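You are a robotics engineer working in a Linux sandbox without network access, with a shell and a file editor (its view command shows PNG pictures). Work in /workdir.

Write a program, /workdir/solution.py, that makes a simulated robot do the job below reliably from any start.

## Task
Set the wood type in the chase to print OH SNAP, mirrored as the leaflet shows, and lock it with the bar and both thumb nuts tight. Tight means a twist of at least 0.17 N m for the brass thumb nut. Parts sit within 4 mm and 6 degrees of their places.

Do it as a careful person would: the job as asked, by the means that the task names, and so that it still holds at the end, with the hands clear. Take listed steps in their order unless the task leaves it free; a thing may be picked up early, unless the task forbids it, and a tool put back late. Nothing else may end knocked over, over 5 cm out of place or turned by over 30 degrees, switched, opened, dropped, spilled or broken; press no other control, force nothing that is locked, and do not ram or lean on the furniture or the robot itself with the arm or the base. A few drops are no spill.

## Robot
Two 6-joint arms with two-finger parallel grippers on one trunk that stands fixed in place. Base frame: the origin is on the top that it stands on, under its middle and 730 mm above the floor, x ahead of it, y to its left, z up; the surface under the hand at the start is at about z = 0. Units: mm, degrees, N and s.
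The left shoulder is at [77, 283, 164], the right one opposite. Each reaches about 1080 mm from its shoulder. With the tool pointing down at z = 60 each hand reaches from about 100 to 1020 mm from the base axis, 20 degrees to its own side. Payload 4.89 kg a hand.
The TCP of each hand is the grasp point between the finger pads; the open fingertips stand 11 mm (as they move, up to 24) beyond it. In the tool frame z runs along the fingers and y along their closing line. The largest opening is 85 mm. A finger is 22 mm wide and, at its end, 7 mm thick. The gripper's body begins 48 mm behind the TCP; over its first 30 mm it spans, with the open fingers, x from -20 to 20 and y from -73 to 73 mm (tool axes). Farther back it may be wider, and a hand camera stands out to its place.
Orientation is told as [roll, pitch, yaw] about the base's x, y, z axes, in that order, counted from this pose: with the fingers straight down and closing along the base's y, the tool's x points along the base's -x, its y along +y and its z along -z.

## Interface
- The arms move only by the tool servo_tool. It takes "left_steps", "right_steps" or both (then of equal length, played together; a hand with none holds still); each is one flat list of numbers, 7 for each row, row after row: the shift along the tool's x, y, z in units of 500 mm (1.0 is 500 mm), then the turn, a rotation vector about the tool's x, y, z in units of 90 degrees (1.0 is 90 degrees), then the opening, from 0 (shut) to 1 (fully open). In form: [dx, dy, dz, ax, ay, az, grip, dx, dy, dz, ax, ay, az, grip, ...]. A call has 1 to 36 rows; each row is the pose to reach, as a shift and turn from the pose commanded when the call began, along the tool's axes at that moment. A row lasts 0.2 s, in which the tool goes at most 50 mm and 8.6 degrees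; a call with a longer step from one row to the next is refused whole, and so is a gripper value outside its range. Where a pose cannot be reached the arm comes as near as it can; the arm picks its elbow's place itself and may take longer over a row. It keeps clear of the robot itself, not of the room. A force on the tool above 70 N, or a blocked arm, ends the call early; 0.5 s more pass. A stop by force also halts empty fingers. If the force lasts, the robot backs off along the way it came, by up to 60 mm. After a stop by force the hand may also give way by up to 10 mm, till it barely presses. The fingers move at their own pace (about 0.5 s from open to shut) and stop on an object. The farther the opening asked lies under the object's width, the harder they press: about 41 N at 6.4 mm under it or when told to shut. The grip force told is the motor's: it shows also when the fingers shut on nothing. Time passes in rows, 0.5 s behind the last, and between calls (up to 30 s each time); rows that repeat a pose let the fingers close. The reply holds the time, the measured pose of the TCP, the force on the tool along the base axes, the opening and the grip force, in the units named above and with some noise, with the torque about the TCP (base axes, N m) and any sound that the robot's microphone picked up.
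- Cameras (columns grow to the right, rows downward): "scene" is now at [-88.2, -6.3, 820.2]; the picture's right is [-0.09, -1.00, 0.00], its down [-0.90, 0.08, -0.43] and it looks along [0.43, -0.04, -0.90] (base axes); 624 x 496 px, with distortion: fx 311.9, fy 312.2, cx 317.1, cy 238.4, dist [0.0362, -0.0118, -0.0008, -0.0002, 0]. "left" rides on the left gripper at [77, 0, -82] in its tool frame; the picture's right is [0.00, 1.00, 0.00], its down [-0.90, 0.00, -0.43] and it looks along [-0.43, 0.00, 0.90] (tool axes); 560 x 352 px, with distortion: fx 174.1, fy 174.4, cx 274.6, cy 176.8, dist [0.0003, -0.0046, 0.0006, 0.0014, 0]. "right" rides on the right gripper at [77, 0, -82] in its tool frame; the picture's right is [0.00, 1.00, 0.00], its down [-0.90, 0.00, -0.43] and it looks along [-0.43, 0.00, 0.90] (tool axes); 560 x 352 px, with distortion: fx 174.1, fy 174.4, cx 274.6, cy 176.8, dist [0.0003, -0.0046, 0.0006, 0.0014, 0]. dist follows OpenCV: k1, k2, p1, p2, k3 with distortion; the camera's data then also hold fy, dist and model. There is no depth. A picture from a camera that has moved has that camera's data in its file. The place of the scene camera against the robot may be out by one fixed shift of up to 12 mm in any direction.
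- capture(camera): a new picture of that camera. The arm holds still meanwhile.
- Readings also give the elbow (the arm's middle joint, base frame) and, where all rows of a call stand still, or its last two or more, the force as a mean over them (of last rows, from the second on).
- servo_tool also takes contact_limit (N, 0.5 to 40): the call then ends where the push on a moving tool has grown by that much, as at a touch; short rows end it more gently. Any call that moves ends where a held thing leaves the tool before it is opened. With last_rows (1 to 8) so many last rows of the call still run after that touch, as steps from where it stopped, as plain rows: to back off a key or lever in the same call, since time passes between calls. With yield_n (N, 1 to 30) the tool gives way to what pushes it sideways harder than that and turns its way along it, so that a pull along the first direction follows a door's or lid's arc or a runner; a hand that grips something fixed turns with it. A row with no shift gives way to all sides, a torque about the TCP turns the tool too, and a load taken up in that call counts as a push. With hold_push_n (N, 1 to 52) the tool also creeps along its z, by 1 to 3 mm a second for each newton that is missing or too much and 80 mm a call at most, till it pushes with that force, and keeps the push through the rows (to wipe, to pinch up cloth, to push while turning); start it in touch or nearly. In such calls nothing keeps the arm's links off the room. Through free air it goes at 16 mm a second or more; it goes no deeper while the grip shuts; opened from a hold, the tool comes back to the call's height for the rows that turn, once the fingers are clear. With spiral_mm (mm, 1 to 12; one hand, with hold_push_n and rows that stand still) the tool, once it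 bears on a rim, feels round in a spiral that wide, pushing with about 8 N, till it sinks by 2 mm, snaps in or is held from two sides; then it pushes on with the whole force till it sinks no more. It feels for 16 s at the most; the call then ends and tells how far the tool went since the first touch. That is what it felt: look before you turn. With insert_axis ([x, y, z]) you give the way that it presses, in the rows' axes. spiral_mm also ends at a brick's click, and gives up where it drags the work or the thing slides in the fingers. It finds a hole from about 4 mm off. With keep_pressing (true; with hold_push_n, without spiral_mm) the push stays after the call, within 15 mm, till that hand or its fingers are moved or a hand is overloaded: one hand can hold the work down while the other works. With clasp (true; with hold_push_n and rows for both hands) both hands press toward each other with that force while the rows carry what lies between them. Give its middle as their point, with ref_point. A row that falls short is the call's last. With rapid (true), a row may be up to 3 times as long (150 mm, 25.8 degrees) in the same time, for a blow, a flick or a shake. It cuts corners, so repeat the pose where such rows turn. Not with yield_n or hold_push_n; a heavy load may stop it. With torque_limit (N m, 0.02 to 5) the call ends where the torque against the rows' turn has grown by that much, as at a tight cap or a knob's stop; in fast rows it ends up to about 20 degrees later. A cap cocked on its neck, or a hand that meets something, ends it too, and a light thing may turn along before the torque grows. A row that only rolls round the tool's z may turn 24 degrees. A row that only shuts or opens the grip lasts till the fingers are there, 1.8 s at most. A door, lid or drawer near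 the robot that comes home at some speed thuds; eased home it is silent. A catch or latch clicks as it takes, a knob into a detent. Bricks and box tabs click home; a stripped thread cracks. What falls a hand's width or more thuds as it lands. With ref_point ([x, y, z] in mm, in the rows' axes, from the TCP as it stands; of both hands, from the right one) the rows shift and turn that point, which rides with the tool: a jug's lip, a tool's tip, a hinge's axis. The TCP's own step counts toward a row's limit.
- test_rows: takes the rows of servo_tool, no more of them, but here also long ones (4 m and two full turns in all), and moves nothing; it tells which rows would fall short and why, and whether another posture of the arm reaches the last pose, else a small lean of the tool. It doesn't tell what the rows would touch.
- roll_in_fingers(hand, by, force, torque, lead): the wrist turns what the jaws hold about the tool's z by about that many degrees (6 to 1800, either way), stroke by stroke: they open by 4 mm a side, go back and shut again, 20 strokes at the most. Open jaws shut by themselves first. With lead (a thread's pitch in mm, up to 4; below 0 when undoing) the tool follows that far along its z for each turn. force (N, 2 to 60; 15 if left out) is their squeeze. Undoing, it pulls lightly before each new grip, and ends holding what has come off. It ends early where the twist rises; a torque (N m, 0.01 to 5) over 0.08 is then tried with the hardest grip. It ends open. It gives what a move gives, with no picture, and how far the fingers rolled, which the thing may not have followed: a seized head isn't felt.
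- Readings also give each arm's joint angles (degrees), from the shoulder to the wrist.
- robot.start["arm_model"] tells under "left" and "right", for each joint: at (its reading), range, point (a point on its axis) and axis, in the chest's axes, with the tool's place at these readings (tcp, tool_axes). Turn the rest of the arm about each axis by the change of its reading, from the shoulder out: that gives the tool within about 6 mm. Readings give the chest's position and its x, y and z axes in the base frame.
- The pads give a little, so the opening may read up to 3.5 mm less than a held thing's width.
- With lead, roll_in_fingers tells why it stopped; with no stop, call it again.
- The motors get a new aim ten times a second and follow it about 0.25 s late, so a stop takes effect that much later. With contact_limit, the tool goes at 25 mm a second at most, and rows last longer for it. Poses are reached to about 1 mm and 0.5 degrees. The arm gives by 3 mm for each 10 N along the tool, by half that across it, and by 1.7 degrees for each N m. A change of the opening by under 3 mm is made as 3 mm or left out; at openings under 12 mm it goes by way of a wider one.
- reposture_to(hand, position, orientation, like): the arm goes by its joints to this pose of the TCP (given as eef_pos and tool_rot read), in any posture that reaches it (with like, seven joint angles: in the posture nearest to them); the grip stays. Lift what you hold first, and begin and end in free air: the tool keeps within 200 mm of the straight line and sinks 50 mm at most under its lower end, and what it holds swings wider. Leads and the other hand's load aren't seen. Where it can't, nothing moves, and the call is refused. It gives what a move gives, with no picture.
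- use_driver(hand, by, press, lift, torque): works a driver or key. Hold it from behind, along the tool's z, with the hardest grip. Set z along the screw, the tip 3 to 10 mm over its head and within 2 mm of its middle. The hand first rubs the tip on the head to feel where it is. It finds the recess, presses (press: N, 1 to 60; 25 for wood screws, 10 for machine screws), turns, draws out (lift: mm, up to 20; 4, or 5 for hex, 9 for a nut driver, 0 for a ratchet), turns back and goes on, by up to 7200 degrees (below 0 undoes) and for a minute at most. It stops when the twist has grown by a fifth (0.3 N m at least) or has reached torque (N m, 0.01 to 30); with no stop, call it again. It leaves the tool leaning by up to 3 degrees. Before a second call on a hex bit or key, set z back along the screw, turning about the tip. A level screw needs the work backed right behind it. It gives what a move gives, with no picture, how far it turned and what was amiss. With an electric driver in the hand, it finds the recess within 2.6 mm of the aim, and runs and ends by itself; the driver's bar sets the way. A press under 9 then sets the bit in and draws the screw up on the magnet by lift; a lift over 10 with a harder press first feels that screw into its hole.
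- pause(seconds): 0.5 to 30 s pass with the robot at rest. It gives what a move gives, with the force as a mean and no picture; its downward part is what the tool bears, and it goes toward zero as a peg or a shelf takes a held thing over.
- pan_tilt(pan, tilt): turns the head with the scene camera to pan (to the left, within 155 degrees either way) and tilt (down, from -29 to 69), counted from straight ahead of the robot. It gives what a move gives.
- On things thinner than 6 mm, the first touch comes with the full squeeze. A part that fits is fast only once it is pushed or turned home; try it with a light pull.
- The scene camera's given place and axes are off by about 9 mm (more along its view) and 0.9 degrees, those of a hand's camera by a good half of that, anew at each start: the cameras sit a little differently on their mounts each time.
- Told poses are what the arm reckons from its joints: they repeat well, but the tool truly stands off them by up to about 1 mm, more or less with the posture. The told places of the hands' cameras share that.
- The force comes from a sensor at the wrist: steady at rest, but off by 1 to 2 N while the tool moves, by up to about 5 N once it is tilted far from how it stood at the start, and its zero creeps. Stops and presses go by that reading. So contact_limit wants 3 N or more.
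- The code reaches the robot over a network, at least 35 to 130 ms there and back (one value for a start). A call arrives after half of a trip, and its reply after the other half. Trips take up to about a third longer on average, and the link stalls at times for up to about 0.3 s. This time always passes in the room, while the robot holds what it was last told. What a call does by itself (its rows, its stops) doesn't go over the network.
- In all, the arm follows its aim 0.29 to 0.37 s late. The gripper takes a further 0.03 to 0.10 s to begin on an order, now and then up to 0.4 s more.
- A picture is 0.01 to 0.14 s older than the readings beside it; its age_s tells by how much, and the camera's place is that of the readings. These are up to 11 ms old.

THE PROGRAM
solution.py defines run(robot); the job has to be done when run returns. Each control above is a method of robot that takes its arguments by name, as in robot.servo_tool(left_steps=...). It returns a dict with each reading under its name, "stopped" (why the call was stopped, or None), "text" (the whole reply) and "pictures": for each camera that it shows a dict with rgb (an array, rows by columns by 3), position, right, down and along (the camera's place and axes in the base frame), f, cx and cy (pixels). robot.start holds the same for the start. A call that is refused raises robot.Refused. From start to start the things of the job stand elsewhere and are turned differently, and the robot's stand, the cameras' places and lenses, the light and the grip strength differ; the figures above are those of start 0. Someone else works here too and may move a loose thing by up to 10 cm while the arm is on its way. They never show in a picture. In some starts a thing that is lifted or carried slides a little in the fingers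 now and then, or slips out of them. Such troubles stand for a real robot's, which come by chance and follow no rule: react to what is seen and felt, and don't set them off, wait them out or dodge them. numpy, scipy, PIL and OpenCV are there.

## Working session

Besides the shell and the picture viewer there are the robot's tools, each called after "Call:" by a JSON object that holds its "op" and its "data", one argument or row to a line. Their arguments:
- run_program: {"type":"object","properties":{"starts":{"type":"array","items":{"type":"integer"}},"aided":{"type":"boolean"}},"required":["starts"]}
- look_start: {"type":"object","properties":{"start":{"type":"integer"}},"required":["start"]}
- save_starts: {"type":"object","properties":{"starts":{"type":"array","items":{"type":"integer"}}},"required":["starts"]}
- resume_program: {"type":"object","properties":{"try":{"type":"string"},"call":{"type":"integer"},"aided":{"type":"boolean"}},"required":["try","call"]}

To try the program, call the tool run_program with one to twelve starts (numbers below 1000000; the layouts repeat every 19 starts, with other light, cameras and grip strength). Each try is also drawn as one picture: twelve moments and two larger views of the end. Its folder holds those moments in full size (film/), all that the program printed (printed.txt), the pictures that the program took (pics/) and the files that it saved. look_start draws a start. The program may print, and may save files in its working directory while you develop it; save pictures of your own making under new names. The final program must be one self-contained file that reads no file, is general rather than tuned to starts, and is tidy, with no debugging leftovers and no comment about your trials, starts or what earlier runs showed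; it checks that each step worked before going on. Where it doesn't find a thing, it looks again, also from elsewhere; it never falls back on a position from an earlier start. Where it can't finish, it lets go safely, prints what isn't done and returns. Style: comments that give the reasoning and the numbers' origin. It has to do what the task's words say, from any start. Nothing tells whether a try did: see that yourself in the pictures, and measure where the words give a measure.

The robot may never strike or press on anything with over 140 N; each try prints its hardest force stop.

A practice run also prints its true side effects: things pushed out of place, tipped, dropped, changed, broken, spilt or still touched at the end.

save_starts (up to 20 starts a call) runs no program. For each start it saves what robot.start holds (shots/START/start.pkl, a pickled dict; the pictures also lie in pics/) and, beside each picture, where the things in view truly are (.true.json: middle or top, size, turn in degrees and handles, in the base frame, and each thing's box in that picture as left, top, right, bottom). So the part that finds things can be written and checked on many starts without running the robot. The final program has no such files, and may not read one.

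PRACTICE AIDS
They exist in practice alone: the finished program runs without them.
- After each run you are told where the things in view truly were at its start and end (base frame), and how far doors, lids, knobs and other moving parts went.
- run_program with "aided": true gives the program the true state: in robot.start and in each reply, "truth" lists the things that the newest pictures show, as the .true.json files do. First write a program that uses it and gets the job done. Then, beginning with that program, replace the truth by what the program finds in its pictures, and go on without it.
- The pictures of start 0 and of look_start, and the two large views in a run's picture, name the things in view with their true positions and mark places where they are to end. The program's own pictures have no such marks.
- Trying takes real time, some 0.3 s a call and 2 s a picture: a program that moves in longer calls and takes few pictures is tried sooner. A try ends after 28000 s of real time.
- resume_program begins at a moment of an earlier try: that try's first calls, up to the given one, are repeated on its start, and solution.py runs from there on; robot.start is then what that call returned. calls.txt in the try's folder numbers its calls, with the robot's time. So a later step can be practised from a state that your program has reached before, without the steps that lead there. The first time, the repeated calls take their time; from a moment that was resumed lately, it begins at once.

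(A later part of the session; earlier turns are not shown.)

```bash
cd /workdir && cat src/a_head.py src/b_robot.py src/c_hand.py
```

```text
"""Set OH SNAP! in the printing chase as the leaflet shows, and lock it up.

The head finds the chase.  Each hand camera is then calibrated on it and looks over
its half of the table.  Parts are found by their colour, then told apart and measured
by fitting models of their edges and letters to the pictures.  They go in one by one
in the leaflet's order: each is measured before the grip, again in the fingers over
the chase, and checked once it is let go.  A part that lies badly is first put down
on a free spot of the board.  The nuts are run down till they stand the twist asked.
"""
import collections
import contextlib
import functools
import itertools

import cv2
import numpy as np
from scipy import sparse
from scipy.spatial.transform import Rotation

# Units: mm, degrees, N.  A pose is a 4x4 matrix in the base frame.

X, Y, Z = np.eye(3)


class Trouble(Exception):
    """A step that cannot be done."""


class Setback(Exception):
    """A step that went wrong and may be tried again."""


def pose(shift=(0, 0, 0), turn=(0, 0, 0)):
    """Pose from a shift and a rotation vector."""
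    T = np.eye(4)
    T[:3, :3] = cv2.Rodrigues(np.radians(np.array(turn, float)))[0]
    T[:3, 3] = shift
    return T


def frame(x, y, z, origin):
    return np.vstack([np.column_stack([x, y, z, origin]), [0, 0, 0, 1]])


def inv(T):
    return frame(*T[:3, :3], -T[:3, 3] @ T[:3, :3])


def apply(T, points):
    """Points (n, 3) carried by one pose or by a stack of poses."""
    return points @ np.swapaxes(T[..., :3, :3], -1, -2) + T[..., None, :3, 3]


def turn_of(T):
    return Rotation.from_matrix(T[..., :3, :3]).as_rotvec(degrees=True)


def shifted(T, by):
    return pose(by) @ T


def norm(v):
    return np.linalg.norm(v, axis=-1)


def unit(v):
    return v / np.maximum(norm(v), 1e-9)[..., None]


def angle(a, b):
    return np.degrees(np.arccos(np.clip((unit(a) * unit(b)).sum(-1), -1, 1)))


def wrap(degrees):
    return (degrees + 180) % 360 - 180


def grid(*axes):
    return np.stack(np.meshgrid(*axes, indexing='ij'), -1).reshape(-1, len(axes))


def corners(low, high):
    return grid(*zip(low, high)).astype(float)


# ------------------------------------------------------------ the robot's shape

SIDES = {'left': 1, 'right': -1}
DOWN = pose(turn=180 * Y)                 # the tool at roll = pitch = yaw = 0
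CAMERA = pose((77, 0, -82), (0, 0, 90)) @ pose(turn=-25.5 * X)   # nominal mount
FULL_GAP = 85.0
# Link lengths and joint ranges as arm_model gives them, the ranges 5 degrees in.
BASE, UPPER, FORE, ASIDE, WRIST, TOOL = (60, 420, 164), 425, 392, 134, 100, 242
LOWEST = np.array([-165, -90, 12, -61, 15, -170])
HIGHEST = np.array([165, 107, 159, 268, 165, 170])
# Capsules round base, shoulder, upper arm, elbow, forearm, three wrist links,
# knuckles, two fingers and camera; then the foot and pole of the head's mast.
RADII = np.array([62, 60, 50, 55, 38, 40, 40, 40, 20, 10, 10, 22])
MAST = np.array([[[0, 0, 0], [0, 0, 25]], [[-55, 0, 70], [50, 0, 60]], [[-55, 0, 70], [-55, 0, 900]]], float)
MAST_RADII = np.array([45, 25, 30])
# Columns (x, y, radius) that a load must keep out of: an arm's foot overhangs the table, and the mast.
COLUMNS = np.array([[*BASE[:2], 105], [BASE[0], -BASE[1], 105], [0, 0, 50]])


def tool_pose(position, yaw=0.0, lean=(0, 0, 0)):
    """Fingers down, turned by yaw, then leant by a rotation vector in the tool's axes."""
    return pose(position, yaw * Z) @ DOWN @ pose(turn=lean)


def fingertip(gap):
    """Reach of the fingertips beyond the TCP: 11 mm when open, 24 mm near shut,
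    because each finger swings on a 57.5 mm link."""
    return np.sqrt(57.5 ** 2 - (gap / 2 - 5.7) ** 2) - 33


def hand_hulls(gap):
    """The hand as convex pieces in tool axes (sizes from pictures of one hand
    taken by the other)."""
    g, t = gap / 2, fingertip(gap)
    finger = [corners((-11, g, t - 8), (11, g + 7, t)),
              corners((-11, g, t - 41), (11, g + 12, t - 8)),
              np.vstack([corners((-14, g + 2, t - 56), (14, g + 34, t - 46)),
                         corners((-14, g + 2, t - 41), (14, g + 14, t - 41))]),
              np.vstack([corners((-18, g + 2, t - 56), (18, g + 34, t - 56)),
                         corners((-20, 5, -85), (20, 72, -75))])]
    return finger + [piece * [1, -1, 1] for piece in finger] + [
        corners((-20, -35, -100), (20, 35, -50)),       # palm
        corners((-55, -38, -130), (38, 38, -82)),       # body
        corners((60, -22, -122), (101, 22, -82))]       # camera


@functools.lru_cache(None)
def hand_points(gap):
    """Corners of the hand's pieces, with points between them; densest on the fingertips."""
    points = []
    for k, piece in enumerate(hand_hulls(gap)):
        for t in (0, 0.25, 0.5) if k in (0, 4) else (0, 0.5):
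            points.append((t * piece[:, None] + (1 - t) * piece[None]).reshape(-1, 3))
    return np.unique(np.round(np.vstack(points), 1), axis=0)


def posture(side, poses):
    """Joint angles (nan out of reach) and capsule ends for a stack of tool poses,
    with the elbow up and the wrist as at the start."""
    s = SIDES[side]
    base = np.array(BASE) * [1, s, 1.0]
    x, y, z, p = (poses[:, :3, k] for k in range(4))
    wrist = p - TOOL * z
    w = wrist - base
    with np.errstate(invalid='ignore'):
        heading = np.arctan2(w[:, 1], w[:, 0]) + s * np.arcsin(ASIDE / norm(w[:, :2]))
        out = np.outer(np.cos(heading), X) + np.outer(np.sin(heading), Y)
        inward = s * np.cross(out, Z)
        link = unit(np.cross(z, -s * inward))
        v = w - WRIST * link
        far, up = (v * out).sum(1), v[:, 2]
        bend = np.arccos((far ** 2 + up ** 2 - UPPER ** 2 - FORE ** 2) / (2 * UPPER * FORE))
    lift = np.arctan2(far, up) - np.arctan2(FORE * np.sin(bend), UPPER + FORE * np.cos(bend))
    joints = np.degrees(np.stack([
        -s * heading, lift, bend, lift + bend - np.arctan2(-link[:, 2], (link * out).sum(1)),
        np.arccos((z * inward).sum(1)), -s * np.arctan2((y * link).sum(1), -(x * link).sum(1))], 1))
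    elbow = base + UPPER * (np.sin(lift)[:, None] * out + np.outer(np.cos(lift), Z))
    knuckle = wrist - WRIST * link - ASIDE * inward
    b = base + 0 * p
    arm = [(b - 150 * Z, b + 20 * Z), (b + 38 * inward, b + 158 * inward),
           (b + 138 * inward, elbow + 138 * inward), (elbow + 27 * inward, elbow + 147 * inward),
           (elbow + 7 * inward, knuckle + 7 * inward), (knuckle - 13 * inward, knuckle + 127 * inward),
           (wrist - WRIST * link, wrist), (wrist - 20 * z, p - 110 * z)]
    hand = apply(poses, np.array([[0, -55, -60], [0, 55, -60], [0, 50, -30], [0, 48, 5], [0, -50, -30],
                                  [0, -48, 5], [40, 0, -115], [82, 0, -100.0]]))
    return joints, np.concatenate([np.transpose(arm, (2, 0, 1, 3)), hand.reshape(-1, 4, 2, 3)], 1)


def capsule_gaps(ends, radii, others, other_radii):
    """For each of a stack of capsule sets, the least gap to another set."""
    a, u = ends[:, :, None, 0], ends[:, :, None, 1] - ends[:, :, None, 0]
    b, v = others[..., None, :, 0, :], others[..., None, :, 1, :] - others[..., None, :, 0, :]
    near = b + v / 2
    for _ in range(4):                     # project to and fro between the two axes
        mine = a + u * np.clip(((near - a) * u).sum(-1) / (u * u).sum(-1), 0, 1)[..., None]
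        near = b + v * np.clip(((mine - b) * v).sum(-1) / (v * v).sum(-1), 0, 1)[..., None]
    return (norm(mine - near) - radii[:, None] - other_radii).min((1, 2))


def robot_gaps(side, poses, other_arm):
    """Room between an arm and the rest of the robot at each pose; -1 out of reach."""
    joints, ends = posture(side, poses)
    gaps = np.minimum.reduce([
        capsule_gaps(ends[:, 1:], RADII[1:], other_arm, RADII),
        capsule_gaps(ends[:, 2:], RADII[2:], MAST, MAST_RADII) + 15,   # the mast needs less room
        capsule_gaps(ends[:, 5:], RADII[5:], ends[:, :3], RADII[:3])])
    return np.where(((joints > LOWEST) & (joints < HIGHEST)).all(1), gaps, -1), joints, ends


def box_gaps(points, boxes):
    """Signed distance from points (..., 3) to the nearest of some boxes (pose, half size), up to 80."""
    flat = points.reshape(-1, 3)
    gaps = np.full(len(flat), 80.0)
    x, y, z = flat.T.copy()
    for T, half in boxes:
        (a, b, c), (u, v, w) = T[:3, 3], np.abs(T[:3, :3]) @ half + 80
        near = np.nonzero((np.abs(z - c) < w) & (np.abs(y - b) < v) & (np.abs(x - a) < u))[0]
        q = np.abs((flat[near] - T[:3, 3]) @ T[:3, :3]) - half
        gaps[near] = np.minimum(gaps[near], norm(np.maximum(q, 0)) + np.minimum(q.max(-1), 0))
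    return gaps.reshape(points.shape[:-1])


def room_gaps(side, poses, points, boxes):
    """Room between the boxes and an arm with these points on its tool, at each pose."""
    links = np.nan_to_num(posture(side, poses)[1][:, 3:8], nan=1000)
    along = links[:, :, :1] + np.linspace(0, 1, 5)[:, None] * (links[:, :, 1:] - links[:, :, :1])
    return np.minimum((box_gaps(along, boxes).min(2) - RADII[3:8]).min(1),
                      box_gaps(apply(poses, points), boxes).min(1))


def column_gaps(points):
    """How far a set of points (..., n, 3) keeps from each of the columns."""
    return (norm(points[..., None, :2] - COLUMNS[:, :2]) - COLUMNS[:, 2]).min(-2)


def lean_and_yaw(side, T):
    """Split a tool pose into a lean (base axes) and a yaw.  The yaw is counted
    round from the arm's heading, so that blending it never passes the wrist's stop."""
    lean = unit(np.cross(-Z, T[:3, 2])) * angle(-Z, T[:3, 2])
    yaw = turn_of(pose(turn=-lean) @ T @ DOWN)[2]
    joints = posture(side, T[None])[0][0]
    guess = np.nan_to_num(SIDES[side] * (joints[5] - joints[0]))
    return lean, guess + wrap(yaw - guess)


def blend(side, start, stops, step=40.0):
    """Poses from start through the stops, at most step mm and 7.5 degrees apart."""
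    poses = []
    for end in stops:
        (lean0, yaw0), (lean1, yaw1) = lean_and_yaw(side, start), lean_and_yaw(side, end)
        way = end[:3, 3] - start[:3, 3]
        n = int(max(norm(way) / step, (abs(yaw1 - yaw0) + norm(lean1 - lean0)) / 7.5)) + 1
        for t in np.arange(1, n + 1) / n:
            poses.append(pose(start[:3, 3] + t * way, lean0 + t * (lean1 - lean0))
                         @ pose(turn=(yaw0 + t * (yaw1 - yaw0)) * Z) @ DOWN)
        start = end
    return np.array(poses)


class Hand:
    """One arm: plays poses as rows and keeps the pose commanded (aim) and read (told)."""

    def __init__(self, robot, side):
        self.robot, self.side = robot, side
        self.read(robot.start)
        self.aim = self.told
        self.opening = min(self.gap, FULL_GAP)
        self.mount = np.eye(4)             # how the camera really sits on its mount
        self.calibrated = False
        self.heading = None                # where it is parked; None while it works
        self.held, self.grasp = None, None     # a thing, and its pose in the tool's axes

    def read(self, reply):
        self.told = pose(reply[self.side + '_eef_pos'])
        self.told[:3, :3] = Rotation.from_euler(
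            'xyz', reply[self.side + '_tool_rot'], degrees=True).as_matrix() @ DOWN[:3, :3]
        self.gap = reply[self.side + '_finger_gap']
        self.force = np.array(reply[self.side + '_force'])
        self.torque = np.array(reply[self.side + '_torque'])

    def rows(self, poses):
        steps = inv(self.aim) @ np.array(poses)
        turns = turn_of(steps)
        for before, turn in zip(turns, turns[1:]):         # count on past half a turn
            if norm(turn - before) > 180:
                turn -= 360 * unit(turn)
        rows = np.column_stack([steps[:, :3, 3] / 500, turns / 90, np.full(len(steps), self.opening / FULL_GAP)])
        return {self.side + '_steps': rows.ravel().tolist()}

    def calls(self, poses):
        """Cut poses into calls of at most 36 rows and under half a turn each."""
        start, part, turned = self.aim, [], 0
        for T in poses:
            step = norm(turn_of(inv(start) @ T))
            if len(part) == 36 or turned + step > 170:
                yield part
                part, turned = [], 0
            start, part, turned = T, part + [T], turned + step
        yield part

    def can_play(self, poses):
        """Ask the robot itself whether it would follow these poses."""
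        sample = np.unique(np.linspace(0, len(poses) - 1, 36).astype(int))
        try:
            text = self.robot.test_rows(**self.rows(poses[sample]))['text']
            if 'fall short' in text: log('test', text[:40], text[text.find('('):][:150])  # dbg
            return 'fall short' not in text
        except self.robot.Refused:         # too long to be tested
            return True

    def play(self, poses, opening=None, **options):
        """Run the poses; returns why the motion was stopped, or None."""
        if opening is not None:
            self.opening = float(np.clip(opening, 0, FULL_GAP))
        for part in list(self.calls(poses)):
            reply = self.robot.servo_tool(**self.rows(part), **options)
            self.read(reply)
            off = inv(part[-1]) @ self.told
            if reply['stopped'] or norm(off[:3, 3]) > 5 or norm(turn_of(off)) > 3:
                self.aim = self.told
                if 'as was asked' not in str(reply['stopped']): log('stop', self.side, reply['stopped'], off[:3, 3], self.force, self.told[:3, 3])  # dbg
                if self.held and 'left the tool' in str(reply['stopped']):
                    raise Setback('the %s slipped out' % self.held.name)
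                return reply['stopped'] or 'fell short'
            # Rows count from the pose commanded, which is not told after a stop; the
            # readings scatter round it by 0.3 mm, so let them correct it gradually.
            self.aim = part[-1] @ pose(0.25 * off[:3, 3], 0.25 * turn_of(off)) if norm(self.force) < 6 else part[-1]
        return None

    def move(self, goal, step=40.0, **options):
        """Straight to the goal; the last row is repeated so that the arm settles."""
        poses = list(blend(self.side, self.aim, [goal], step))
        return self.play(poses + poses[-1:], **options)

    def feel(self, goal):
        """Creep toward the goal; True if something was met.  The limit is well over
        the 2 N that the sensor errs by, and 6 mm a second keeps the overshoot small."""
        return bool(self.move(goal, step=1.2, contact_limit=5))

    def grip(self, opening):
        self.play([self.aim] * 4, opening)

    def roll(self, by, **options):
        """Turn what is held stroke by stroke; returns why that was stopped, or None."""
        reply = self.robot.roll_in_fingers(hand=self.side, by=float(by), **options)
        self.read(reply)
        self.aim, self.opening = self.told, self.gap
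        log('roll', by, reply.get('fingers rolled'), reply['stopped'], self.told[:3, 3], self.gap)  # dbg
        return reply['stopped']

    def held_width(self):
        return 2 * self.held.shape.half @ np.abs(self.grasp[1, :3]).round()

    def holds(self):
        """Whether the jaws still stand on the thing: empty, they shut 10 mm further."""
        return -6.5 < self.gap - self.held_width() < 6.5

    def arm(self):
        return posture(self.side, self.told[None])[1][0]

    def load(self):
        """Points on what is held, in tool axes."""
        return apply(self.grasp, self.held.shape.edges[::3, :3])

    def parked(self, heading):
        """Folded up high and turned outward by heading, out of the other arm's way."""
        s = SIDES[self.side]
        return pose(np.array(BASE) * [1, s, 0], s * heading * Z) @ tool_pose((380, -s * ASIDE, 380))
```

```bash
cd /workdir && cat src/d_vision.py src/e_parts.py
```

```text
# ---------------------------------------------------------------------- vision

def sample(image, uv, how=cv2.INTER_LINEAR):
    """Image values at a 2-D array of pixel positions."""
    uv = uv.astype(np.float32)
    return cv2.remap(image, uv[..., 0], uv[..., 1], how, borderMode=cv2.BORDER_REPLICATE)


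def blur(image, sigma):
    return cv2.GaussianBlur(image, (0, 0), sigma)


class View:
    """One picture, the camera's pose, and which pixels the robot itself hides."""

    def __init__(self, picture, hand=None, links=(), margin=4):
        self.rgb, self.hand, self.links = np.asarray(picture['rgb']), hand, links
        self.logs = np.log(blur(self.rgb.astype(np.float32), 0.5) + 4)
        self.focal = np.array([picture['f'], picture.get('fy', picture['f'])])
        self.centre = np.array([picture['cx'], picture['cy']])
        self.dist = picture.get('dist', np.zeros(5))
        self.size = np.array(self.rgb.shape[1::-1])
        # A hand camera's pose is reckoned from the TCP, so that what is seen
        # and what is commanded share one frame.
        self.tool, self.gap = (hand.told, hand.gap) if hand else (None, None)
        self.fixed = frame(picture['right'], picture['down'], picture['along'], picture['position'])
        self.mask(margin)

    @property
    def pose(self):
        return self.tool @ CAMERA @ self.hand.mount if self.hand else self.fixed

    @property
    def eye(self):
        return self.pose[:3, 3]

    def project(self, points):
        """Pixels of points (..., 3); points behind or far beside the lens land far outside."""
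        T = self.pose
        q = (points - T[:3, 3]) @ T[:3, :3]
        xy = q[..., :2] / np.maximum(q[..., 2:], 1e-3)
        xy = xy * np.minimum(1, 2.4 / np.maximum(norm(xy), 1e-9))[..., None]
        x, y = xy[..., 0], xy[..., 1]
        r2 = x * x + y * y
        k1, k2, p1, p2, k3 = self.dist
        gain = 1 + r2 * (k1 + r2 * (k2 + r2 * k3))
        uv = np.stack([x * gain + 2 * p1 * x * y + p2 * (r2 + 2 * x * x),
                       y * gain + p1 * (r2 + 2 * y * y) + 2 * p2 * x * y], -1)
        return uv * self.focal + self.centre

    def mask(self, margin):
        """Mark the robot's own hand (grown by margin pixels), links and mast."""
        hidden = np.zeros(self.size[::-1], np.uint8)

        def cover(points):
            cv2.fillConvexPoly(hidden, cv2.convexHull(self.project(points).astype(np.int32)), 1)

        if self.hand:
            for piece in hand_hulls(self.gap)[:-2]:
                cover(apply(self.tool, piece))
            hidden[:] = cv2.dilate(hidden, np.ones((2 * margin + 1,) * 2, np.uint8))
        ball = unit(grid(*[(-1, -0.4, 0.4, 1)] * 3))
        for (a, b), radius in self.links:
            for t in np.linspace(0, 1, int(norm(b - a) / 30) + 2):
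                middle = a + t * (b - a)
                if (middle - self.eye) @ self.pose[:3, 2] > 0.5 * radius:
                    cover(middle + ball * (radius + 12))
        self.hidden = hidden > 0

    def shows(self, uv):
        inside = ((uv > 4) & (uv < self.size - 5)).all(-1)
        u, v = np.moveaxis(np.clip(uv, 0, self.size - 1).astype(int), -1, 0)
        return inside & ~self.hidden[v, u]

    def tints(self, uv):
        """log(red / green) and log(green / blue), which shadows hardly change."""
        return -np.diff(sample(self.logs, uv), axis=-1)

    def woodiness(self, uv):
        """High on type wood, low on a letter, which is darker or, where it glints, greyer."""
        return sample(self.logs, uv) @ np.float32([1, 1, -1])


RIDGE, FOOT, MARK = range(3)
# What makes each material stand out: type wood and brass are yellower than table
# and board, the spacer is redder, and steel is neither warm nor blue.
YELLOW, RED, GREY = (lambda t: t[..., 1]), (lambda t: t[..., 0]), (lambda t: -np.abs(t.sum(-1) + 0.03))


class Shape:
    """A rigid thing as short pieces of edge, each between two faces.  A RIDGE is seen
    if either face is, a FOOT only if both are, and a MARK (the outline of a letter
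    or hole) if the first is.  size is a ridge's rounding or a letter's relief."""

    def __init__(self, name, size, tint=YELLOW):
        self.name, self.half, self.tint = name, np.array(size) / 2, tint
        self.long = size[0] > 60           # a strip, unlike blocks and nuts
        self.edges = np.zeros((0, 12))     # place, two normals, kind, size, length
        self.letter = None                 # of a block: a picture of its face
        self.solids = []                   # (low, high) boxes that hide edges behind them

    def line(self, a, b, first, second, kind=RIDGE, size=0.0, spacing=3.0):
        a, b = np.array(a, float), np.array(b, float)
        n = max(1, round(norm(b - a) / spacing))
        places = a + np.outer((np.arange(n) + 0.7) / (n + 0.4), b - a)
        rest = [*first, *second, kind, size, norm(b - a) / n]
        self.edges = np.vstack([self.edges, np.hstack([places, np.tile(rest, (n, 1))])])

    def box(self, low, high, **options):
        ends, axes = np.array([low, high], float), np.eye(3)
        for k, (i, j) in enumerate([(1, 2), (0, 2), (0, 1)]):
            for s, t in itertools.product((0, 1), repeat=2):
                a = ends[0].copy()
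                a[i], a[j] = ends[s, i], ends[t, j]
                self.line(a, a + axes[k] * (ends[1] - ends[0]),
                          axes[i] * (2 * s - 1), axes[j] * (2 * t - 1), **options)

    def outline(self, points, z, face=1, **options):
        """A closed outline in a face that looks up (1) or down (-1); the solid is to its left."""
        for a, b in zip(points, np.roll(points, -1, 0)):
            self.line([*a, z], [*b, z], face * Z, unit(np.cross([*(b - a), 0], Z)), **options)

    def ring(self, x, radius, z, n, **options):
        """A circle in the top or bottom face, as n tangents."""
        t = np.arange(n) * 2 * np.pi / n
        points = radius / np.cos(np.pi / n) * np.column_stack([np.cos(t), np.sin(t)]) + [x, 0]
        self.outline(points, z, np.sign(z), spacing=np.inf, **options)

    def depth(self, poses):
        """How far the shape reaches below its middle."""
        return -apply(poses, self.edges[:, :3])[..., 2].min(-1) + poses[..., 2, 3]

    def seen_from(self, eyes):
        """For eyes (..., 3) in the shape's axes: where each piece appears, the way out
        across it, its apparent length (0 if unseen), and whether it is on the contour."""
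        place, first, second = self.edges[:, 0:3], self.edges[:, 3:6], self.edges[:, 6:9]
        kind, size = self.edges[:, 9:11].T
        ridge, mark = kind == RIDGE, kind == MARK
        ray = unit(eyes[..., None, :] - place)
        a, b = (ray * first).sum(-1), (ray * second).sum(-1)
        across = np.cross(np.cross(first, second), ray)
        length = norm(across) * self.edges[:, 11]
        across = unit(across)
        across *= np.sign((across * (second + ridge[:, None] * first)).sum(-1))[..., None]
        seen = np.where(ridge, np.maximum(a, b) > 0.1, (a > 0.2) & (mark | (b > 0)))
        contour = ridge & (np.minimum(a, b) < 0.1)
        rounded = np.where(contour[..., None], across, unit(first + second)) - first - second
        # A letter's wall is as dark as its face, so where the wall shows, its foot is the outline.
        inset = np.where(ridge[:, None], rounded, -first * (b > 0)[..., None])
        return place + size[:, None] * inset, across, length * seen, contour


class Thing:
    """A shape at a pose; sure once the pictures leave no doubt what it is."""

    def __init__(self, shape, T):
        self.shape, self.name, self.pose = shape, shape.name, T
        self.sure, self.inspected, self.score = False, False, 0.0
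        self.place = None                  # where it belongs in the chase, once it is set

    def doubt(self):
        self.sure = self.inspected = False

    @property
    def at(self):
        return self.pose[:3, 3]

    def upright_type(self):
        return self.shape.letter is not None and self.pose[2, 2] > 0.7

    def box(self):
        return self.pose, self.shape.half

    def covers(self, cells, margin):
        """Which cells lie under the thing, or within margin of it."""
        return box_gaps(cells * [1, 1, 0] + self.at * Z, [self.box()]) < margin


def behind(points, eye, low, high):
    """Which points a box (a little shrunk, so as to spare its own edges) hides from the eye."""
    way = eye - points + 1e-9
    a, b = (low + 0.5 - points) / way, (high - 0.5 - points) / way
    enter, leave = np.minimum(a, b).max(-1), np.maximum(a, b).min(-1)
    return (enter < leave) & (leave > 0) & (enter < 1)


def visible_edges(thing, view, others=()):
    """The thing's edge pieces in the picture: place and way across in space,
    pixel, normal, pixels per mm across."""
    eye = apply(inv(thing.pose), view.eye[None])[0]
    place, across, length, _ = thing.shape.seen_from(eye)
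    seen = length > 0
    for low, high in thing.shape.solids:
        seen &= ~behind(place, eye, low, high)
    along = np.cross(thing.shape.edges[:, 3:6], thing.shape.edges[:, 6:9]) @ thing.pose[:3, :3].T
    place, across = apply(thing.pose, place), across @ thing.pose[:3, :3].T
    for T, half in others:
        local = apply(inv(T), np.vstack([place, view.eye]))
        seen &= ~behind(local[:-1], local[-1], -half - 2, half + 2)
    uv, ahead, aside = view.project(np.stack([place, place + 0.1 * along, place + 0.1 * across]))
    normal = unit((ahead - uv) @ [[0, 1], [-1, 0]])
    scale = ((aside - uv) * normal).sum(-1) * 10
    normal *= np.sign(scale)[:, None]
    seen &= view.shows(uv) & (np.abs(scale) > 0.1)
    return [a[seen] for a in (place, across, uv, normal, np.abs(scale))]


def nearest_edges(image, uv, normal, reach):
    """Offset along each normal to the strongest colour step close by, and its strength."""
    t = np.arange(-reach - 1, reach + 1.1, 0.5)
    line = uv[:, None] + normal[:, None] * t[:, None]
    beside = (normal @ [[0, 1], [-1, 0]])[:, None]
    profile = sum(sample(image, line + k * beside, cv2.INTER_CUBIC).astype(float) for k in (-1, 0, 1)) / 3
    step = norm(profile[:, 2:] - profile[:, :-2]) / (profile.mean((1, 2))[:, None] + 30)
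    t = t[1:-1]
    best = np.clip((step * np.exp(-0.5 * (t / reach) ** 2)).argmax(1), 1, len(t) - 2)
    before, peak, after = (step[np.arange(len(uv)), best + k] for k in (-1, 0, 1))
    fine = np.clip(0.5 * (before - after) / np.minimum(before - 2 * peak + after, -1e-9), -1, 1)
    return t[best] + 0.5 * fine, np.where(peak >= np.maximum(before, after), peak, 0)


def fit(thing, views, spread, reaches=(4, 3, 2, 1.5, 1.5), others=(), mount=None, axes=None):
    """Move a thing (and, if given, the camera mount of a hand) till its edges lie on
    those in the pictures.  spread says how far it may be from where it stands, as
    three shifts and three turns along axes (the base's by default).
    Returns the share of its edges that were found within 0.8 pixel."""
    axes = np.eye(3) if axes is None else axes
    prior = np.r_[spread, [6, 6, 6, 1, 1, 1] if mount else [1e-6] * 6] ** -2.0
    moved, share = np.zeros(12), 0.0
    for reach in reaches:
        rows, offsets, strengths = [], [], []
        for view in views:
            place, across, uv, normal, scale = visible_edges(thing, view, others)
            if len(uv):
                offset, strength = nearest_edges(view.rgb, uv, normal, reach)
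                lens = view.pose[:3, :3]
                rows.append(scale[:, None] * np.hstack([
                    across @ axes, np.radians(np.cross(place - thing.at, across)) @ axes,
                    -across @ lens, -np.radians(np.cross(place - view.eye, across)) @ lens]))
                offsets.append(offset)
                strengths.append(strength)
        if not rows:
            return 0.0
        J, offset, strength = np.vstack(rows), np.concatenate(offsets), np.concatenate(strengths)
        trust = np.clip((strength - 0.03) / 0.1, 0, 1)     # grain alone makes steps of about 0.03
        step = np.zeros(12)
        for width in (reach / 2, reach / 3, reach / 4, reach / 4):
            weight = trust / (1 + ((offset - J @ step) / width) ** 2)
            step = np.linalg.solve((J.T * weight) @ J + np.diag(prior), (J.T * weight) @ offset - prior * moved)
        moved += step
        thing.pose = pose(thing.at + axes @ step[:3], axes @ step[3:6]) @ shifted(thing.pose, -thing.at)
        if mount:
            mount.mount = mount.mount @ pose(step[6:9], step[9:])
        share = np.mean((trust > 0.2) & (np.abs(offset - J @ step) < 0.8))
    return share


# ------------------------------------------------------------------- the parts
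# Sizes are measured from close pictures.  A part's axes are those of the chase
# when it is set: x to the robot's right, y away from the robot, z up.

BOARD_TOP, PLATE_TOP, RAIL = 11.0, 21.0, 12.0
BOARD_HALF = np.array([390, 155])
POCKET = 59.0                              # half the width between the side rails
PIN = (40.1, 6.0)                          # the two pins that hold the spacer, at plus and minus x
STUD, STUD_TOP = (86.2, -49.1), 21.3       # likewise the two studs for bar and nuts
SHOULDER, FACE = 9.5, 11.5                 # top of a block's body and of its letter


def arc(x, y, rx, ry, start, end):
    t = np.radians(np.linspace(start, end, 25))
    return np.column_stack([x + rx * np.cos(t), y + ry * np.sin(t)])


def upright(x):
    return [(x, -14.4), (x, 14.4)]


def level(left, right, y):
    return [(left, y), (right, y)]


def snow_strokes():
    twig = np.array([[(0, 0), (12.6, 0)], [(7, 0), (11, 3.6)], [(7, 0), (11, -3.6)]]) @ [1, 1j]
    return [np.column_stack([s.real, s.imag]) for k in range(6) for s in twig * np.exp(1j * np.pi * k / 3)]


# Each block's width, its pen width and its mirrored letter as strokes.  Strokes of
# two points end square, longer ones round.  E and T are spare type, known only
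# so that they are not mistaken for other letters.
TYPE = {
    'gingerbread man': (30, 5.2, [[(-10.2, 2.5), (0, 2.5), (10.2, 2.5)], arc(0, 9.9, 2.1, 2.1, 0, 360),
                                  arc(0, 0.5, 2.4, 4, 0, 360), [(-6.3, -11.7), (-2, -4), (2, -4), (6.3, -11.7)],
                                  level(-3, 3, 0)]),
    'O': (26, 5.2, [arc(0, 0, 8.4, 11.8, 0, 360)]),
    'H': (25, 5.2, [upright(-7.9), upright(7.9), level(-8, 8, 0)]),
    'snowflake': (32, 2.4, snow_strokes()),
    'S': (23, 5.2, [np.vstack([arc(0, 5.9, 6.9, 5.9, 160, -90), arc(0, -5.9, 6.9, 5.9, 90, 340)])]),
    'N': (26, 5.2, [upright(-8.4), upright(8.4), [(-8.2, -12), (8.2, 12)]]),
    'A': (27, 5.2, [[(-9.2, -12), (0, 12), (9.2, -12)], level(-6, 6, -5.4)]),
    'P': (24, 5.2, [upright(7.4), np.vstack([(7, 11.8), arc(-0.6, 5.3, 6.6, 6.5, 90, 270), (7, -1.2)])]),
    '!': (14, 5.2, [[(0, -5), (0, 14.4)], [(0, -11.7)] * 3]),
    'E': (22, 5.2, [upright(6.4), level(-9, 9, 11.8), level(-5.7, 9, 0), level(-9, 9, -11.8)]),
    'T': (22, 5.2, [upright(0), level(-9, 9, 11.8)])}
HALF_TURN_ALIKE = ('O', 'H', 'snowflake', 'S', 'N', 'spacer', 'bar', 'nut')


def letter_picture(pen, strokes):
    """A letter drawn at 10 pixels per mm, with its middle at pixel 200."""
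    picture = np.zeros((401, 401), np.uint8)
    for stroke in strokes:
        points = np.array(stroke, float) * 10 + 200
            side = unit(b - a) @ [[0, 1], [-1, 0]] * pen * 5
            cv2.fillConvexPoly(picture, np.rint([a + side, b + side, b - side, a - side]).astype(np.int32), 1)
        for point in np.rint(points).astype(int).tolist() * (len(points) > 2):
            cv2.circle(picture, point, round(pen * 5), 1, -1)
    return picture


def make_block(name):
    width, pen, strokes = TYPE[name]
    block = Shape(name, (width, 34, 2 * FACE))
    block.box((-width / 2, -17, -FACE), (width / 2, 17, SHOULDER))
    block.letter = letter_picture(pen, strokes)
    for contour in cv2.findContours(block.letter, cv2.RETR_LIST, cv2.CHAIN_APPROX_NONE)[0]:
        points = (cv2.approxPolyDP(contour, 3, True)[::-1, 0] - 200) / 10
        block.outline(points, FACE, kind=MARK, size=FACE - SHOULDER)
    return block


def make_strip(name, size, hole_at, hole, tint):
    strip = Shape(name, size, tint)
    strip.box(-strip.half, strip.half, spacing=4)
    for x, face in itertools.product((-hole_at, hole_at), (-1, 1)):
        strip.ring(x, hole / 2, face * strip.half[2], 8, kind=MARK)
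    return strip


def make_nut():
    nut = Shape('nut', (24, 24, 10))
    for face in (-1, 1):
        nut.ring(0, 11.8, 5 * face, 20)
        nut.ring(0, 3.2, 5 * face, 8, kind=MARK)
    return nut


def make_chase():
    chase = Shape('chase', (220, 140, 20), GREY)
    inner, outer, front, back, rear = POCKET, 71, -37.2, 50.8, 62.6
    chase.solids += [np.array(box, float) for box in (
        ((-outer, back, 0), (outer, rear, RAIL)), ((inner, front, 0), (outer, rear, RAIL)),
        ((-outer, front, 0), (-inner, rear, RAIL)))]
    chase.outline(np.array([(-110, -70), (110, -70), (110, 70), (-110, 70.0)]), 0, size=0.8, spacing=6)
    rails = np.array([(inner, front), (outer, front), (outer, rear), (-outer, rear),
                      (-outer, front), (-inner, front), (-inner, back), (inner, back)], float)
    chase.outline(rails, RAIL, size=0.8, spacing=5)
    chase.outline(rails, 0, kind=FOOT, spacing=5)
    return chase


CHASE, BOARD = make_chase(), Shape('board', (*(2 * BOARD_HALF), 0))
SHAPES = {name: make_block(name) for name in TYPE}
SHAPES.update(spacer=make_strip('spacer', (115, 18, 12), PIN[0], 6.5, RED),
              bar=make_strip('bar', (200, 22, 12), STUD[0], 6.8, GREY), nut=make_nut())
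SMALL = [SHAPES[name] for name in (*TYPE, 'nut')]


def row(names, y, gap=0.4):
    """Places for a line of type, set from the right rail leftward as the leaflet shows.
    The last block goes in the middle of what room is left."""
    places, edge = [], POCKET
    for name in names:
        half = SHAPES[name].half[0]
        x = (edge - POCKET) / 2 if name == names[-1] else edge - gap - half
        places.append((name, pose((x, y, FACE))))
        edge = x - half
    return places


# The leaflet's steps in their order, with each part's place in the chase.  The
# first line stands midway between spacer and back rail, the second against the spacer.
STEPS = [('spacer', pose((0, PIN[1], 6))),
         *row(('gingerbread man', 'O', 'H', 'snowflake'), 32.9),
         *row(('S', 'N', 'A', 'P', '!'), PIN[1] - 26),
         ('bar', pose((0, STUD[1], 6))),
         ('nut', pose((STUD[0], STUD[1], 17))), ('nut', pose((-STUD[0], STUD[1], 17)))]
```

```bash
cd /workdir && cat src/f_find.py
```

```text
# ------------------------------------------------------------- finding things

def edge_scores(shapes, poses, views, at, shifts, smoothing):
    """How much of a shape's edges the pictures show, less a third of all its edges, in mm
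    per picture; for each shape, each of its poses (all near at) and each shift."""
    reach = int(max(norm(s.half) for s in shapes) * 1.3 + norm(shifts).max() + 8)
    n = 2 * reach + 1
    scores = [np.zeros((len(P), len(shifts))) for P in poses]
    trust = np.array([norm(view.eye - at) for view in views]) ** -3
    for view, share in zip(views, trust / trust.sum()):
        # Resample at 1 pixel per mm on a plane that faces the camera, so that
        # shifting the shape only shifts its picture.
        along = unit(at - view.eye)
        right = unit(np.cross(along, view.pose[:3, 1]))
        plane = np.array([np.cross(along, right), right])
        uv = view.project(at + (grid(range(n), range(n)) - reach).reshape(n, n, 2) @ plane)

        def slope(image, clear):
            """As a complex number of size under 1: steps steeper than clear all count alike."""
            g = np.dstack(np.gradient(blur(image, smoothing))) @ [1, 1j]
            return g / np.hypot(abs(g), clear)

        # The tint falls across a contour, woodiness rises out of a letter, and the
        # brightness steps either way (hence the square) across any edge of the body.
        field = np.dstack([slope(shapes[0].tint(view.tints(uv)), 0.025), slope(view.woodiness(uv), 0.08),
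                           slope(sample(view.logs, uv)[..., 1], 0.025) ** 2, np.ones((n, n))])
        field = (field * view.shows(uv)[..., None]).astype(np.complex64).ravel()
        steps = np.rint(shifts @ plane.T).astype(int) @ [4 * n, 4]
        for shape, P, score in zip(shapes, poses, scores):
            turns = P[:, :3, :3]
            place, across, length, contour = shape.seen_from(np.einsum('ni,nij->nj', view.eye - P[:, :3, 3], turns))
            k, e = np.nonzero(length)
            ray = np.einsum('nij,nj->ni', turns[k], place[k, e]) + P[k, :3, 3] - view.eye
            pixel = np.rint(ray @ plane.T * (norm(at - view.eye) / (ray @ along))[:, None]) + reach
            pixels, which = np.unique(np.clip(pixel, 0, n - 1).astype(int) @ [4 * n, 4], return_inverse=True)
            column, used = 4 * which[:, None] + np.arange(4), (pixels[:, None] + np.arange(4)).ravel()
            out = np.einsum('nij,nj->ni', turns[k], across[k, e]) @ plane.T @ [1, -1j]
            tinted, letter = contour[k, e], ((shape.edges[:, 9] == MARK) & (shape.edges[:, 10] > 0))[e]
            weight = length[k, e, None] * np.column_stack([
                -0.7 * out * tinted, out * letter, 0.6 * out ** 2 * ~letter,
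                -np.where(letter, 1, 0.6 + 0.7 * tinted) / 3])
            table = sparse.csr_matrix((weight.astype(np.complex64).ravel(), column.ravel(),
                                       4 * np.searchsorted(k, np.arange(len(P) + 1))), (len(P), len(used)))
            score += (table @ field.take(used[:, None] + steps, mode='wrap')).real * share
    return scores


def edge_score(thing, views):
    return edge_scores([thing.shape], [thing.pose[None]], views, thing.at, np.zeros((1, 3)), 0.8)[0].item()


def nudge(thing, views, shifts, turns):
    """Give a thing the best of some small shifts and turns, as a start for a close fit."""
    poses = np.array([pose(thing.at, turn) @ shifted(thing.pose, -thing.at) for turn in turns])
    scores = edge_scores([thing.shape], [poses], views, thing.at, shifts, 1.2)[0]
    scores -= norm(shifts) + norm(turns)[:, None] / 2      # in doubt, stay put
    k, j = np.unravel_index(scores.argmax(), scores.shape)
    thing.pose = shifted(poses[k], shifts[j])


def letter_match(thing, views):
    """Correlation of a block's face with its letter in the views that face it best; nan if none does."""
    if thing.name not in TYPE:
        return 1.0
    face = grid(np.arange(1 - thing.shape.half[0], thing.shape.half[0] - 0.9), np.arange(-16, 16.1), [FACE - 0.5])
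    pixels = np.rint(face[:, :2] * 10 + 200).astype(int)
    letter = blur(thing.shape.letter.astype(np.float32), 9)[pixels[:, 1], pixels[:, 0]]
    matches = []
    for view in views:
        uv = view.project(apply(thing.pose, face))
        if angle(view.eye - thing.at, thing.pose[:3, 2]) < 66 and view.shows(uv).mean() > 0.9:
            matches.append(-np.corrcoef(letter, view.woodiness(uv[None])[0])[0, 1])
    return np.mean(sorted(matches)[-2:]) if matches else np.nan


def resting_poses(shape, at, yaws, board, chase, tipped):
    """Ways for a shape to rest at a spot: on any face, level, over the board's edge or tipped in the chase."""
    local = apply(inv(board.pose), at[None])[0, :2]
    outside = np.abs(local) - BOARD_HALF
    near = 27 + shape.long * shape.half[0] * np.abs(pose(turn=np.mean(yaws) * Z)[:3, 0] @ board.pose[:3, :2])
    rests = [(0 * Z, 0)] * int(outside.max() > -5) + [(0 * Z, BOARD_TOP)] * int(outside.max() < 5)
    if (np.abs(apply(inv(chase.pose), at[None])[0, :2]) < chase.shape.half[:2] + 5).all():
        rests += [(0 * Z, PLATE_TOP + height) for height in (0, RAIL, 2 * FACE)]
        rests += [(s * tilt * axis, PLATE_TOP + height) for tilt in ((6, 20) if shape.long else (15, 32))
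                  for axis in chase.pose[:3, :2].T for s in (1, -1) for height in (0, RAIL)] * tipped
    for k in np.nonzero(np.abs(outside) < near)[0]:
        edge = np.cross(Z, board.pose[:3, k]) * np.sign(local[k])
        rests += [(tilt * edge, 0) for tilt in (range(3, 36, 3) if shape.long else (14, 23, 32))]
    faces = [0 * X, 90 * X]
    if shape.name in TYPE:
        faces += [-90 * X, 90 * Y, -90 * Y, 180 * X]
    turns = np.array([pose(turn=yaw * Z) @ pose(turn=face) for face in faces for yaw in yaws])
    poses = []
    for tilt, ground in rests:
        P = pose(at, tilt) @ turns
        P[:, 2, 3] = ground + shape.depth(P)
        poses.append(P)
    return np.vstack(poses)


def alike(one, other):
    """Whether two things are of one kind and turned the same way, as far as can be told."""
    if one.name != other.name or one.name not in TYPE:
        return one.name == other.name and abs(one.pose[:3, 2] @ other.pose[:3, 2]) > 0.9
    up = one.pose[:3, 1] @ other.pose[:3, 1]
    return one.pose[:3, 2] @ other.pose[:3, 2] > 0.9 and (abs(up) if one.name in HALF_TURN_ALIKE else up) > 0.9


def settle(thing, board, chase):
    """Lay a thing exactly flat where it can only be lying flat, on the board or beside it."""
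    outline = apply(thing.pose, np.vstack([0 * X, thing.shape.edges[:, :3]]))
    outside = (np.abs(apply(inv(board.pose), outline)[:, :2]) - BOARD_HALF).max(1)
    up = thing.pose[:3, :3] @ np.rint(thing.pose[2, :3])
    if angle(up, Z) < 10 and (outside[0] < -3 or outside.min() > 0) and not chase.covers(outline, 0).any():
        flat = pose(thing.at, unit(np.cross(up, Z)) * angle(up, Z)) @ shifted(thing.pose, -thing.at)
        flat[2, 3] = BOARD_TOP * (outside[0] < 0) + thing.shape.depth(flat)
        if abs(flat[2, 3] - thing.at[2]) < 4:
            thing.pose = flat


def identify(at, shapes, views, board, chase, yaws=range(0, 360, 10)):
    """The shape and pose that best explain what the views show within 12 mm of a spot, or None."""
    views = sorted((v for v in views if v.shows(v.project(at))), key=lambda v: norm(v.eye - at))[:4]
    if not views:
        return None
    shifts = grid(range(-12, 13, 2), range(-12, 13, 2), [0])
    shifts = shifts[norm(shifts) < 13]
    poses = [resting_poses(shape, at, yaws, board, chase, len(shapes) == 1) for shape in shapes]
    showing, hiding = [], []
    for shape, P, score in zip(shapes, poses, edge_scores(shapes, poses, views, at, shifts, 1.5)):
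        # A letter scores low till it is fitted closely, so the best guesses that
        # show it go on to the fit whatever those that hide it have scored.
        shown = (P[:, :3, 2] @ unit(np.array([v.eye for v in views]) - at).T).max(1) > 0.4
        for some, guesses in ((shown, showing), (~shown, hiding)):
            chosen = []
            for k in np.nonzero(some)[0][np.argsort(-score.max(1)[some])][:12]:
                guess = Thing(shape, shifted(P[k], shifts[score[k].argmax()]))
                guess.score = score[k].max()
                if len(chosen) < 2 and not any(alike(guess, other) for other in chosen):
                    chosen.append(guess)
            guesses += chosen
    guesses = sorted(showing, key=lambda g: -g.score)[:12] + sorted(hiding, key=lambda g: -g.score)[:4]
    slab = shifted(board.pose, -8 * Z), np.r_[BOARD_HALF - 2, 5]
    for guess in guesses:
        fit(guess, views, (5, 5, 3, 5, 5, 5), (3, 3, 2, 1.5, 1.5), [slab])
        guess.score = edge_score(guess, views)
    best = max(guesses, key=lambda guess: guess.score)
    lead = best.score - max([guess.score for guess in guesses if not alike(guess, best)], default=0)
    settle(best, board, chase)
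    share = fit(best, views, (2, 2, 0.4, 0.3, 0.3, 3), (2, 1.5, 1.5), [slab])
    best.sure = lead > 5 and share > 0.4 and letter_match(best, views) > 0.7
    best.lead, best.share, best.match = lead, share, letter_match(best, views)  # dbg
    # The straight edges of chase and type can feign half of a strip's outline, so more is asked of a strip.
    return best if best.score > (130 if best.shape.long and share < 0.55 else 15) else None


def opened(mask, cells):
    disc = cv2.getStructuringElement(cv2.MORPH_ELLIPSE, (cells, cells))
    return cv2.morphologyEx(mask.astype(np.uint8), cv2.MORPH_OPEN, disc) > 0


def patches(mask):
    """The connected patches of a mask, largest first."""
    _, labels, stats, _ = cv2.connectedComponentsWithStats(mask.astype(np.uint8))
    return [labels == 1 + k for k in np.argsort(-stats[1:, cv2.CC_STAT_AREA])[:12]]


def rectangle(points, z):
    """Pose and size of the least rectangle round some points, with x along its
    long side and y away from the robot."""
    middle, size, turn = cv2.minAreaRect(points[:, :2].astype(np.float32))
    return pose((*middle, z), ((turn + 90 * (size[1] > size[0])) % 180 - 180) * Z), np.sort(size)[::-1]


def tints_at(cells, views):
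    """The tints that each view shows at some cells, and where they count."""
    tints, known = [], []
    for view in views:
        uv, ray = view.project(cells), view.eye - cells
        tints.append(view.tints(uv))
        known.append(view.shows(uv) & (ray[..., 2] > 0.4 * norm(ray)) & (norm(ray) < (450 if view.hand else 2000)))
    return np.array(tints), np.array(known)


def median(values, known):
    """Median over the views, so that what stands above a cell drops out; 0 where none saw it."""
    count = known.sum(0)
    ranked = np.sort(np.where(known, values, np.inf), 0)
    return np.where(count > 0, np.take_along_axis(ranked, (count[None] - 1) // 2, 0)[0], 0)


def find_board(views, z):
    """The blue board, and the chase as the large gap in it (or None), in a level cut at z."""
    x, y = np.arange(0, 900, 2.0), np.arange(-800, 800, 2.0)
    cells = grid(x, y, [z]).reshape(len(x), len(y), 3)
    tints, known = tints_at(cells, views)
    # Red over blue is about -0.45 on the board, 0 on steel and 0.45 on the table.
    blue = patches(opened(cv2.medianBlur((median(tints.sum(-1), known) < -0.22).astype(np.uint8), 5), 3))
    if not blue or blue[0].sum() < 5000:
        return None, None
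    board = Thing(BOARD, rectangle(cells[blue[0]], BOARD_TOP)[0])
    hull = np.zeros(blue[0].shape, np.uint8)
    cv2.fillConvexPoly(hull, cv2.convexHull(cv2.findNonZero(blue[0].astype(np.uint8))), 1)
    for gap in patches(opened((hull > 0) & ~blue[0] & known.any(0), 35)):
        T, size = rectangle(cells[gap], PLATE_TOP)
        if np.abs(size - 2 * CHASE.half[:2]).max() < 35:
            return board, Thing(CHASE, T)
    return board, None


class Plan:
    """The work area from above at 2 mm per cell, sorted by colour."""

    def __init__(self, views, board, chase):
        x, y = np.arange(-500, 501, 2.0), np.arange(-300, 281, 2.0)
        self.local = grid(x, y, [0]).reshape(len(x), len(y), 3)
        outside = (np.abs(self.local[..., :2]) - BOARD_HALF).max(-1)
        on_chase = chase.covers(apply(board.pose, self.local), 2)
        # 5 mm over the ground, but level with the board's edge so that the edge stays sharp.
        self.local[..., 2] = np.clip(-outside / 4, 5 - BOARD_TOP, 5) + on_chase * (PLATE_TOP - BOARD_TOP)
        self.cells = apply(board.pose, self.local)
        tints, known = tints_at(self.cells, views)
        # Each camera has its own colour cast: count tints from the table's.
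        table = (outside > 0) & (self.local[..., 1] < BOARD_HALF[1])
        for hand in {view.hand for view in views}:
            own = np.array([view.hand is hand for view in views])
            tints[own] -= np.median(tints[own][known[own] & table], 0)
        warmth = median(tints.sum(-1), known)
        blue = np.median(warmth[outside < 0])
        steel = np.median(warmth[chase.covers(self.cells, 0) & (warmth < -0.2)])
        self.red = median(RED(tints), known) > 0.3
        self.grey = (np.abs(warmth - steel) < 0.4 * (steel - blue)) & ~chase.covers(self.cells, 6)
        # The table's own tints scatter by 0.03.
        self.odd = known.any(0) & np.select(
            [chase.covers(self.cells, 6), outside < 0],
            [warmth > steel / 2, warmth > (blue + steel) / 2], median(norm(tints), known) > 0.08)


def leaflet_box(board, left, right, front):
    """A box round the leaflet, whose foot is given in the board's axes.  It is 265 mm high
    and leans back by 20 degrees."""
    half = np.array([(right - left) / 2 + 2, 60, 141])
    return board.pose @ pose(((left + right) / 2, front, -BOARD_TOP), -20 * X) @ pose(half * [0, 1, 1]), half


def find_leaflet(plan, board):
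    """The box of the large grey sheet that stands behind the board, or None."""
    sheets = patches(opened(plan.grey & (plan.local[..., 1] > BOARD_HALF[1] + 8), 5))
    if not sheets or sheets[0].sum() < 2000:
        return None
    foot = plan.local[sheets[0]]
    front = np.percentile(foot[:, 1], 0.5)
    return leaflet_box(board, *np.percentile(foot[foot[:, 1] < front + 14, 0], (0.5, 99.5)), front)


def find_things(plan, views, board, chase, leaflet, fixed):
    """Everything that lies about besides the leaflet and the fixed things."""
    T, half = leaflet
    x, y, _ = np.moveaxis(plan.local - (inv(board.pose) @ T @ pose(half * [0, -1, -1]))[:3, 3], -1, 0)
    done = (y > -3) & (np.abs(x) < half[0] + 2 + np.maximum(y - 40, 0) / 2)    # seen aslant, it hides more further back
    for thing in fixed:
        done |= thing.covers(plan.cells, 14)
    things = []
    for name, mask in (('spacer', plan.red), ('bar', plan.grey)):
        shape = SHAPES[name]
        for patch in patches(opened(mask & ~done, 5)):
            T, size = rectangle(plan.cells[patch], 15)
            if abs(size[0] / shape.half[0] - 2) < 0.5 and size[1] < 60:
                thing = identify(T[:3, 3], [shape], views, board, chase, turn_of(T)[2] + np.arange(-4, 5, 2))
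                if thing:
                    things.append(thing)
                    done |= thing.covers(plan.cells, 6)
                    break
    rest = opened(cv2.medianBlur((plan.odd & ~done).astype(np.uint8), 3), 5)
    while True:
        depth = blur(cv2.distanceTransform((rest & ~done).astype(np.uint8), cv2.DIST_L2, 5), 2)
        if depth.max() < 2.3:              # the narrowest block gives 3 cells
            return things
        at = plan.cells[np.unravel_index(depth.argmax(), depth.shape)] + 8 * Z
        thing = identify(at, SMALL, views, board, chase)
        done |= norm(plan.cells - at) < 18
        if thing and all(norm(thing.at - other.at) > 14 for other in things + fixed):
            things.append(thing)
            done |= thing.covers(plan.cells, 10)
```

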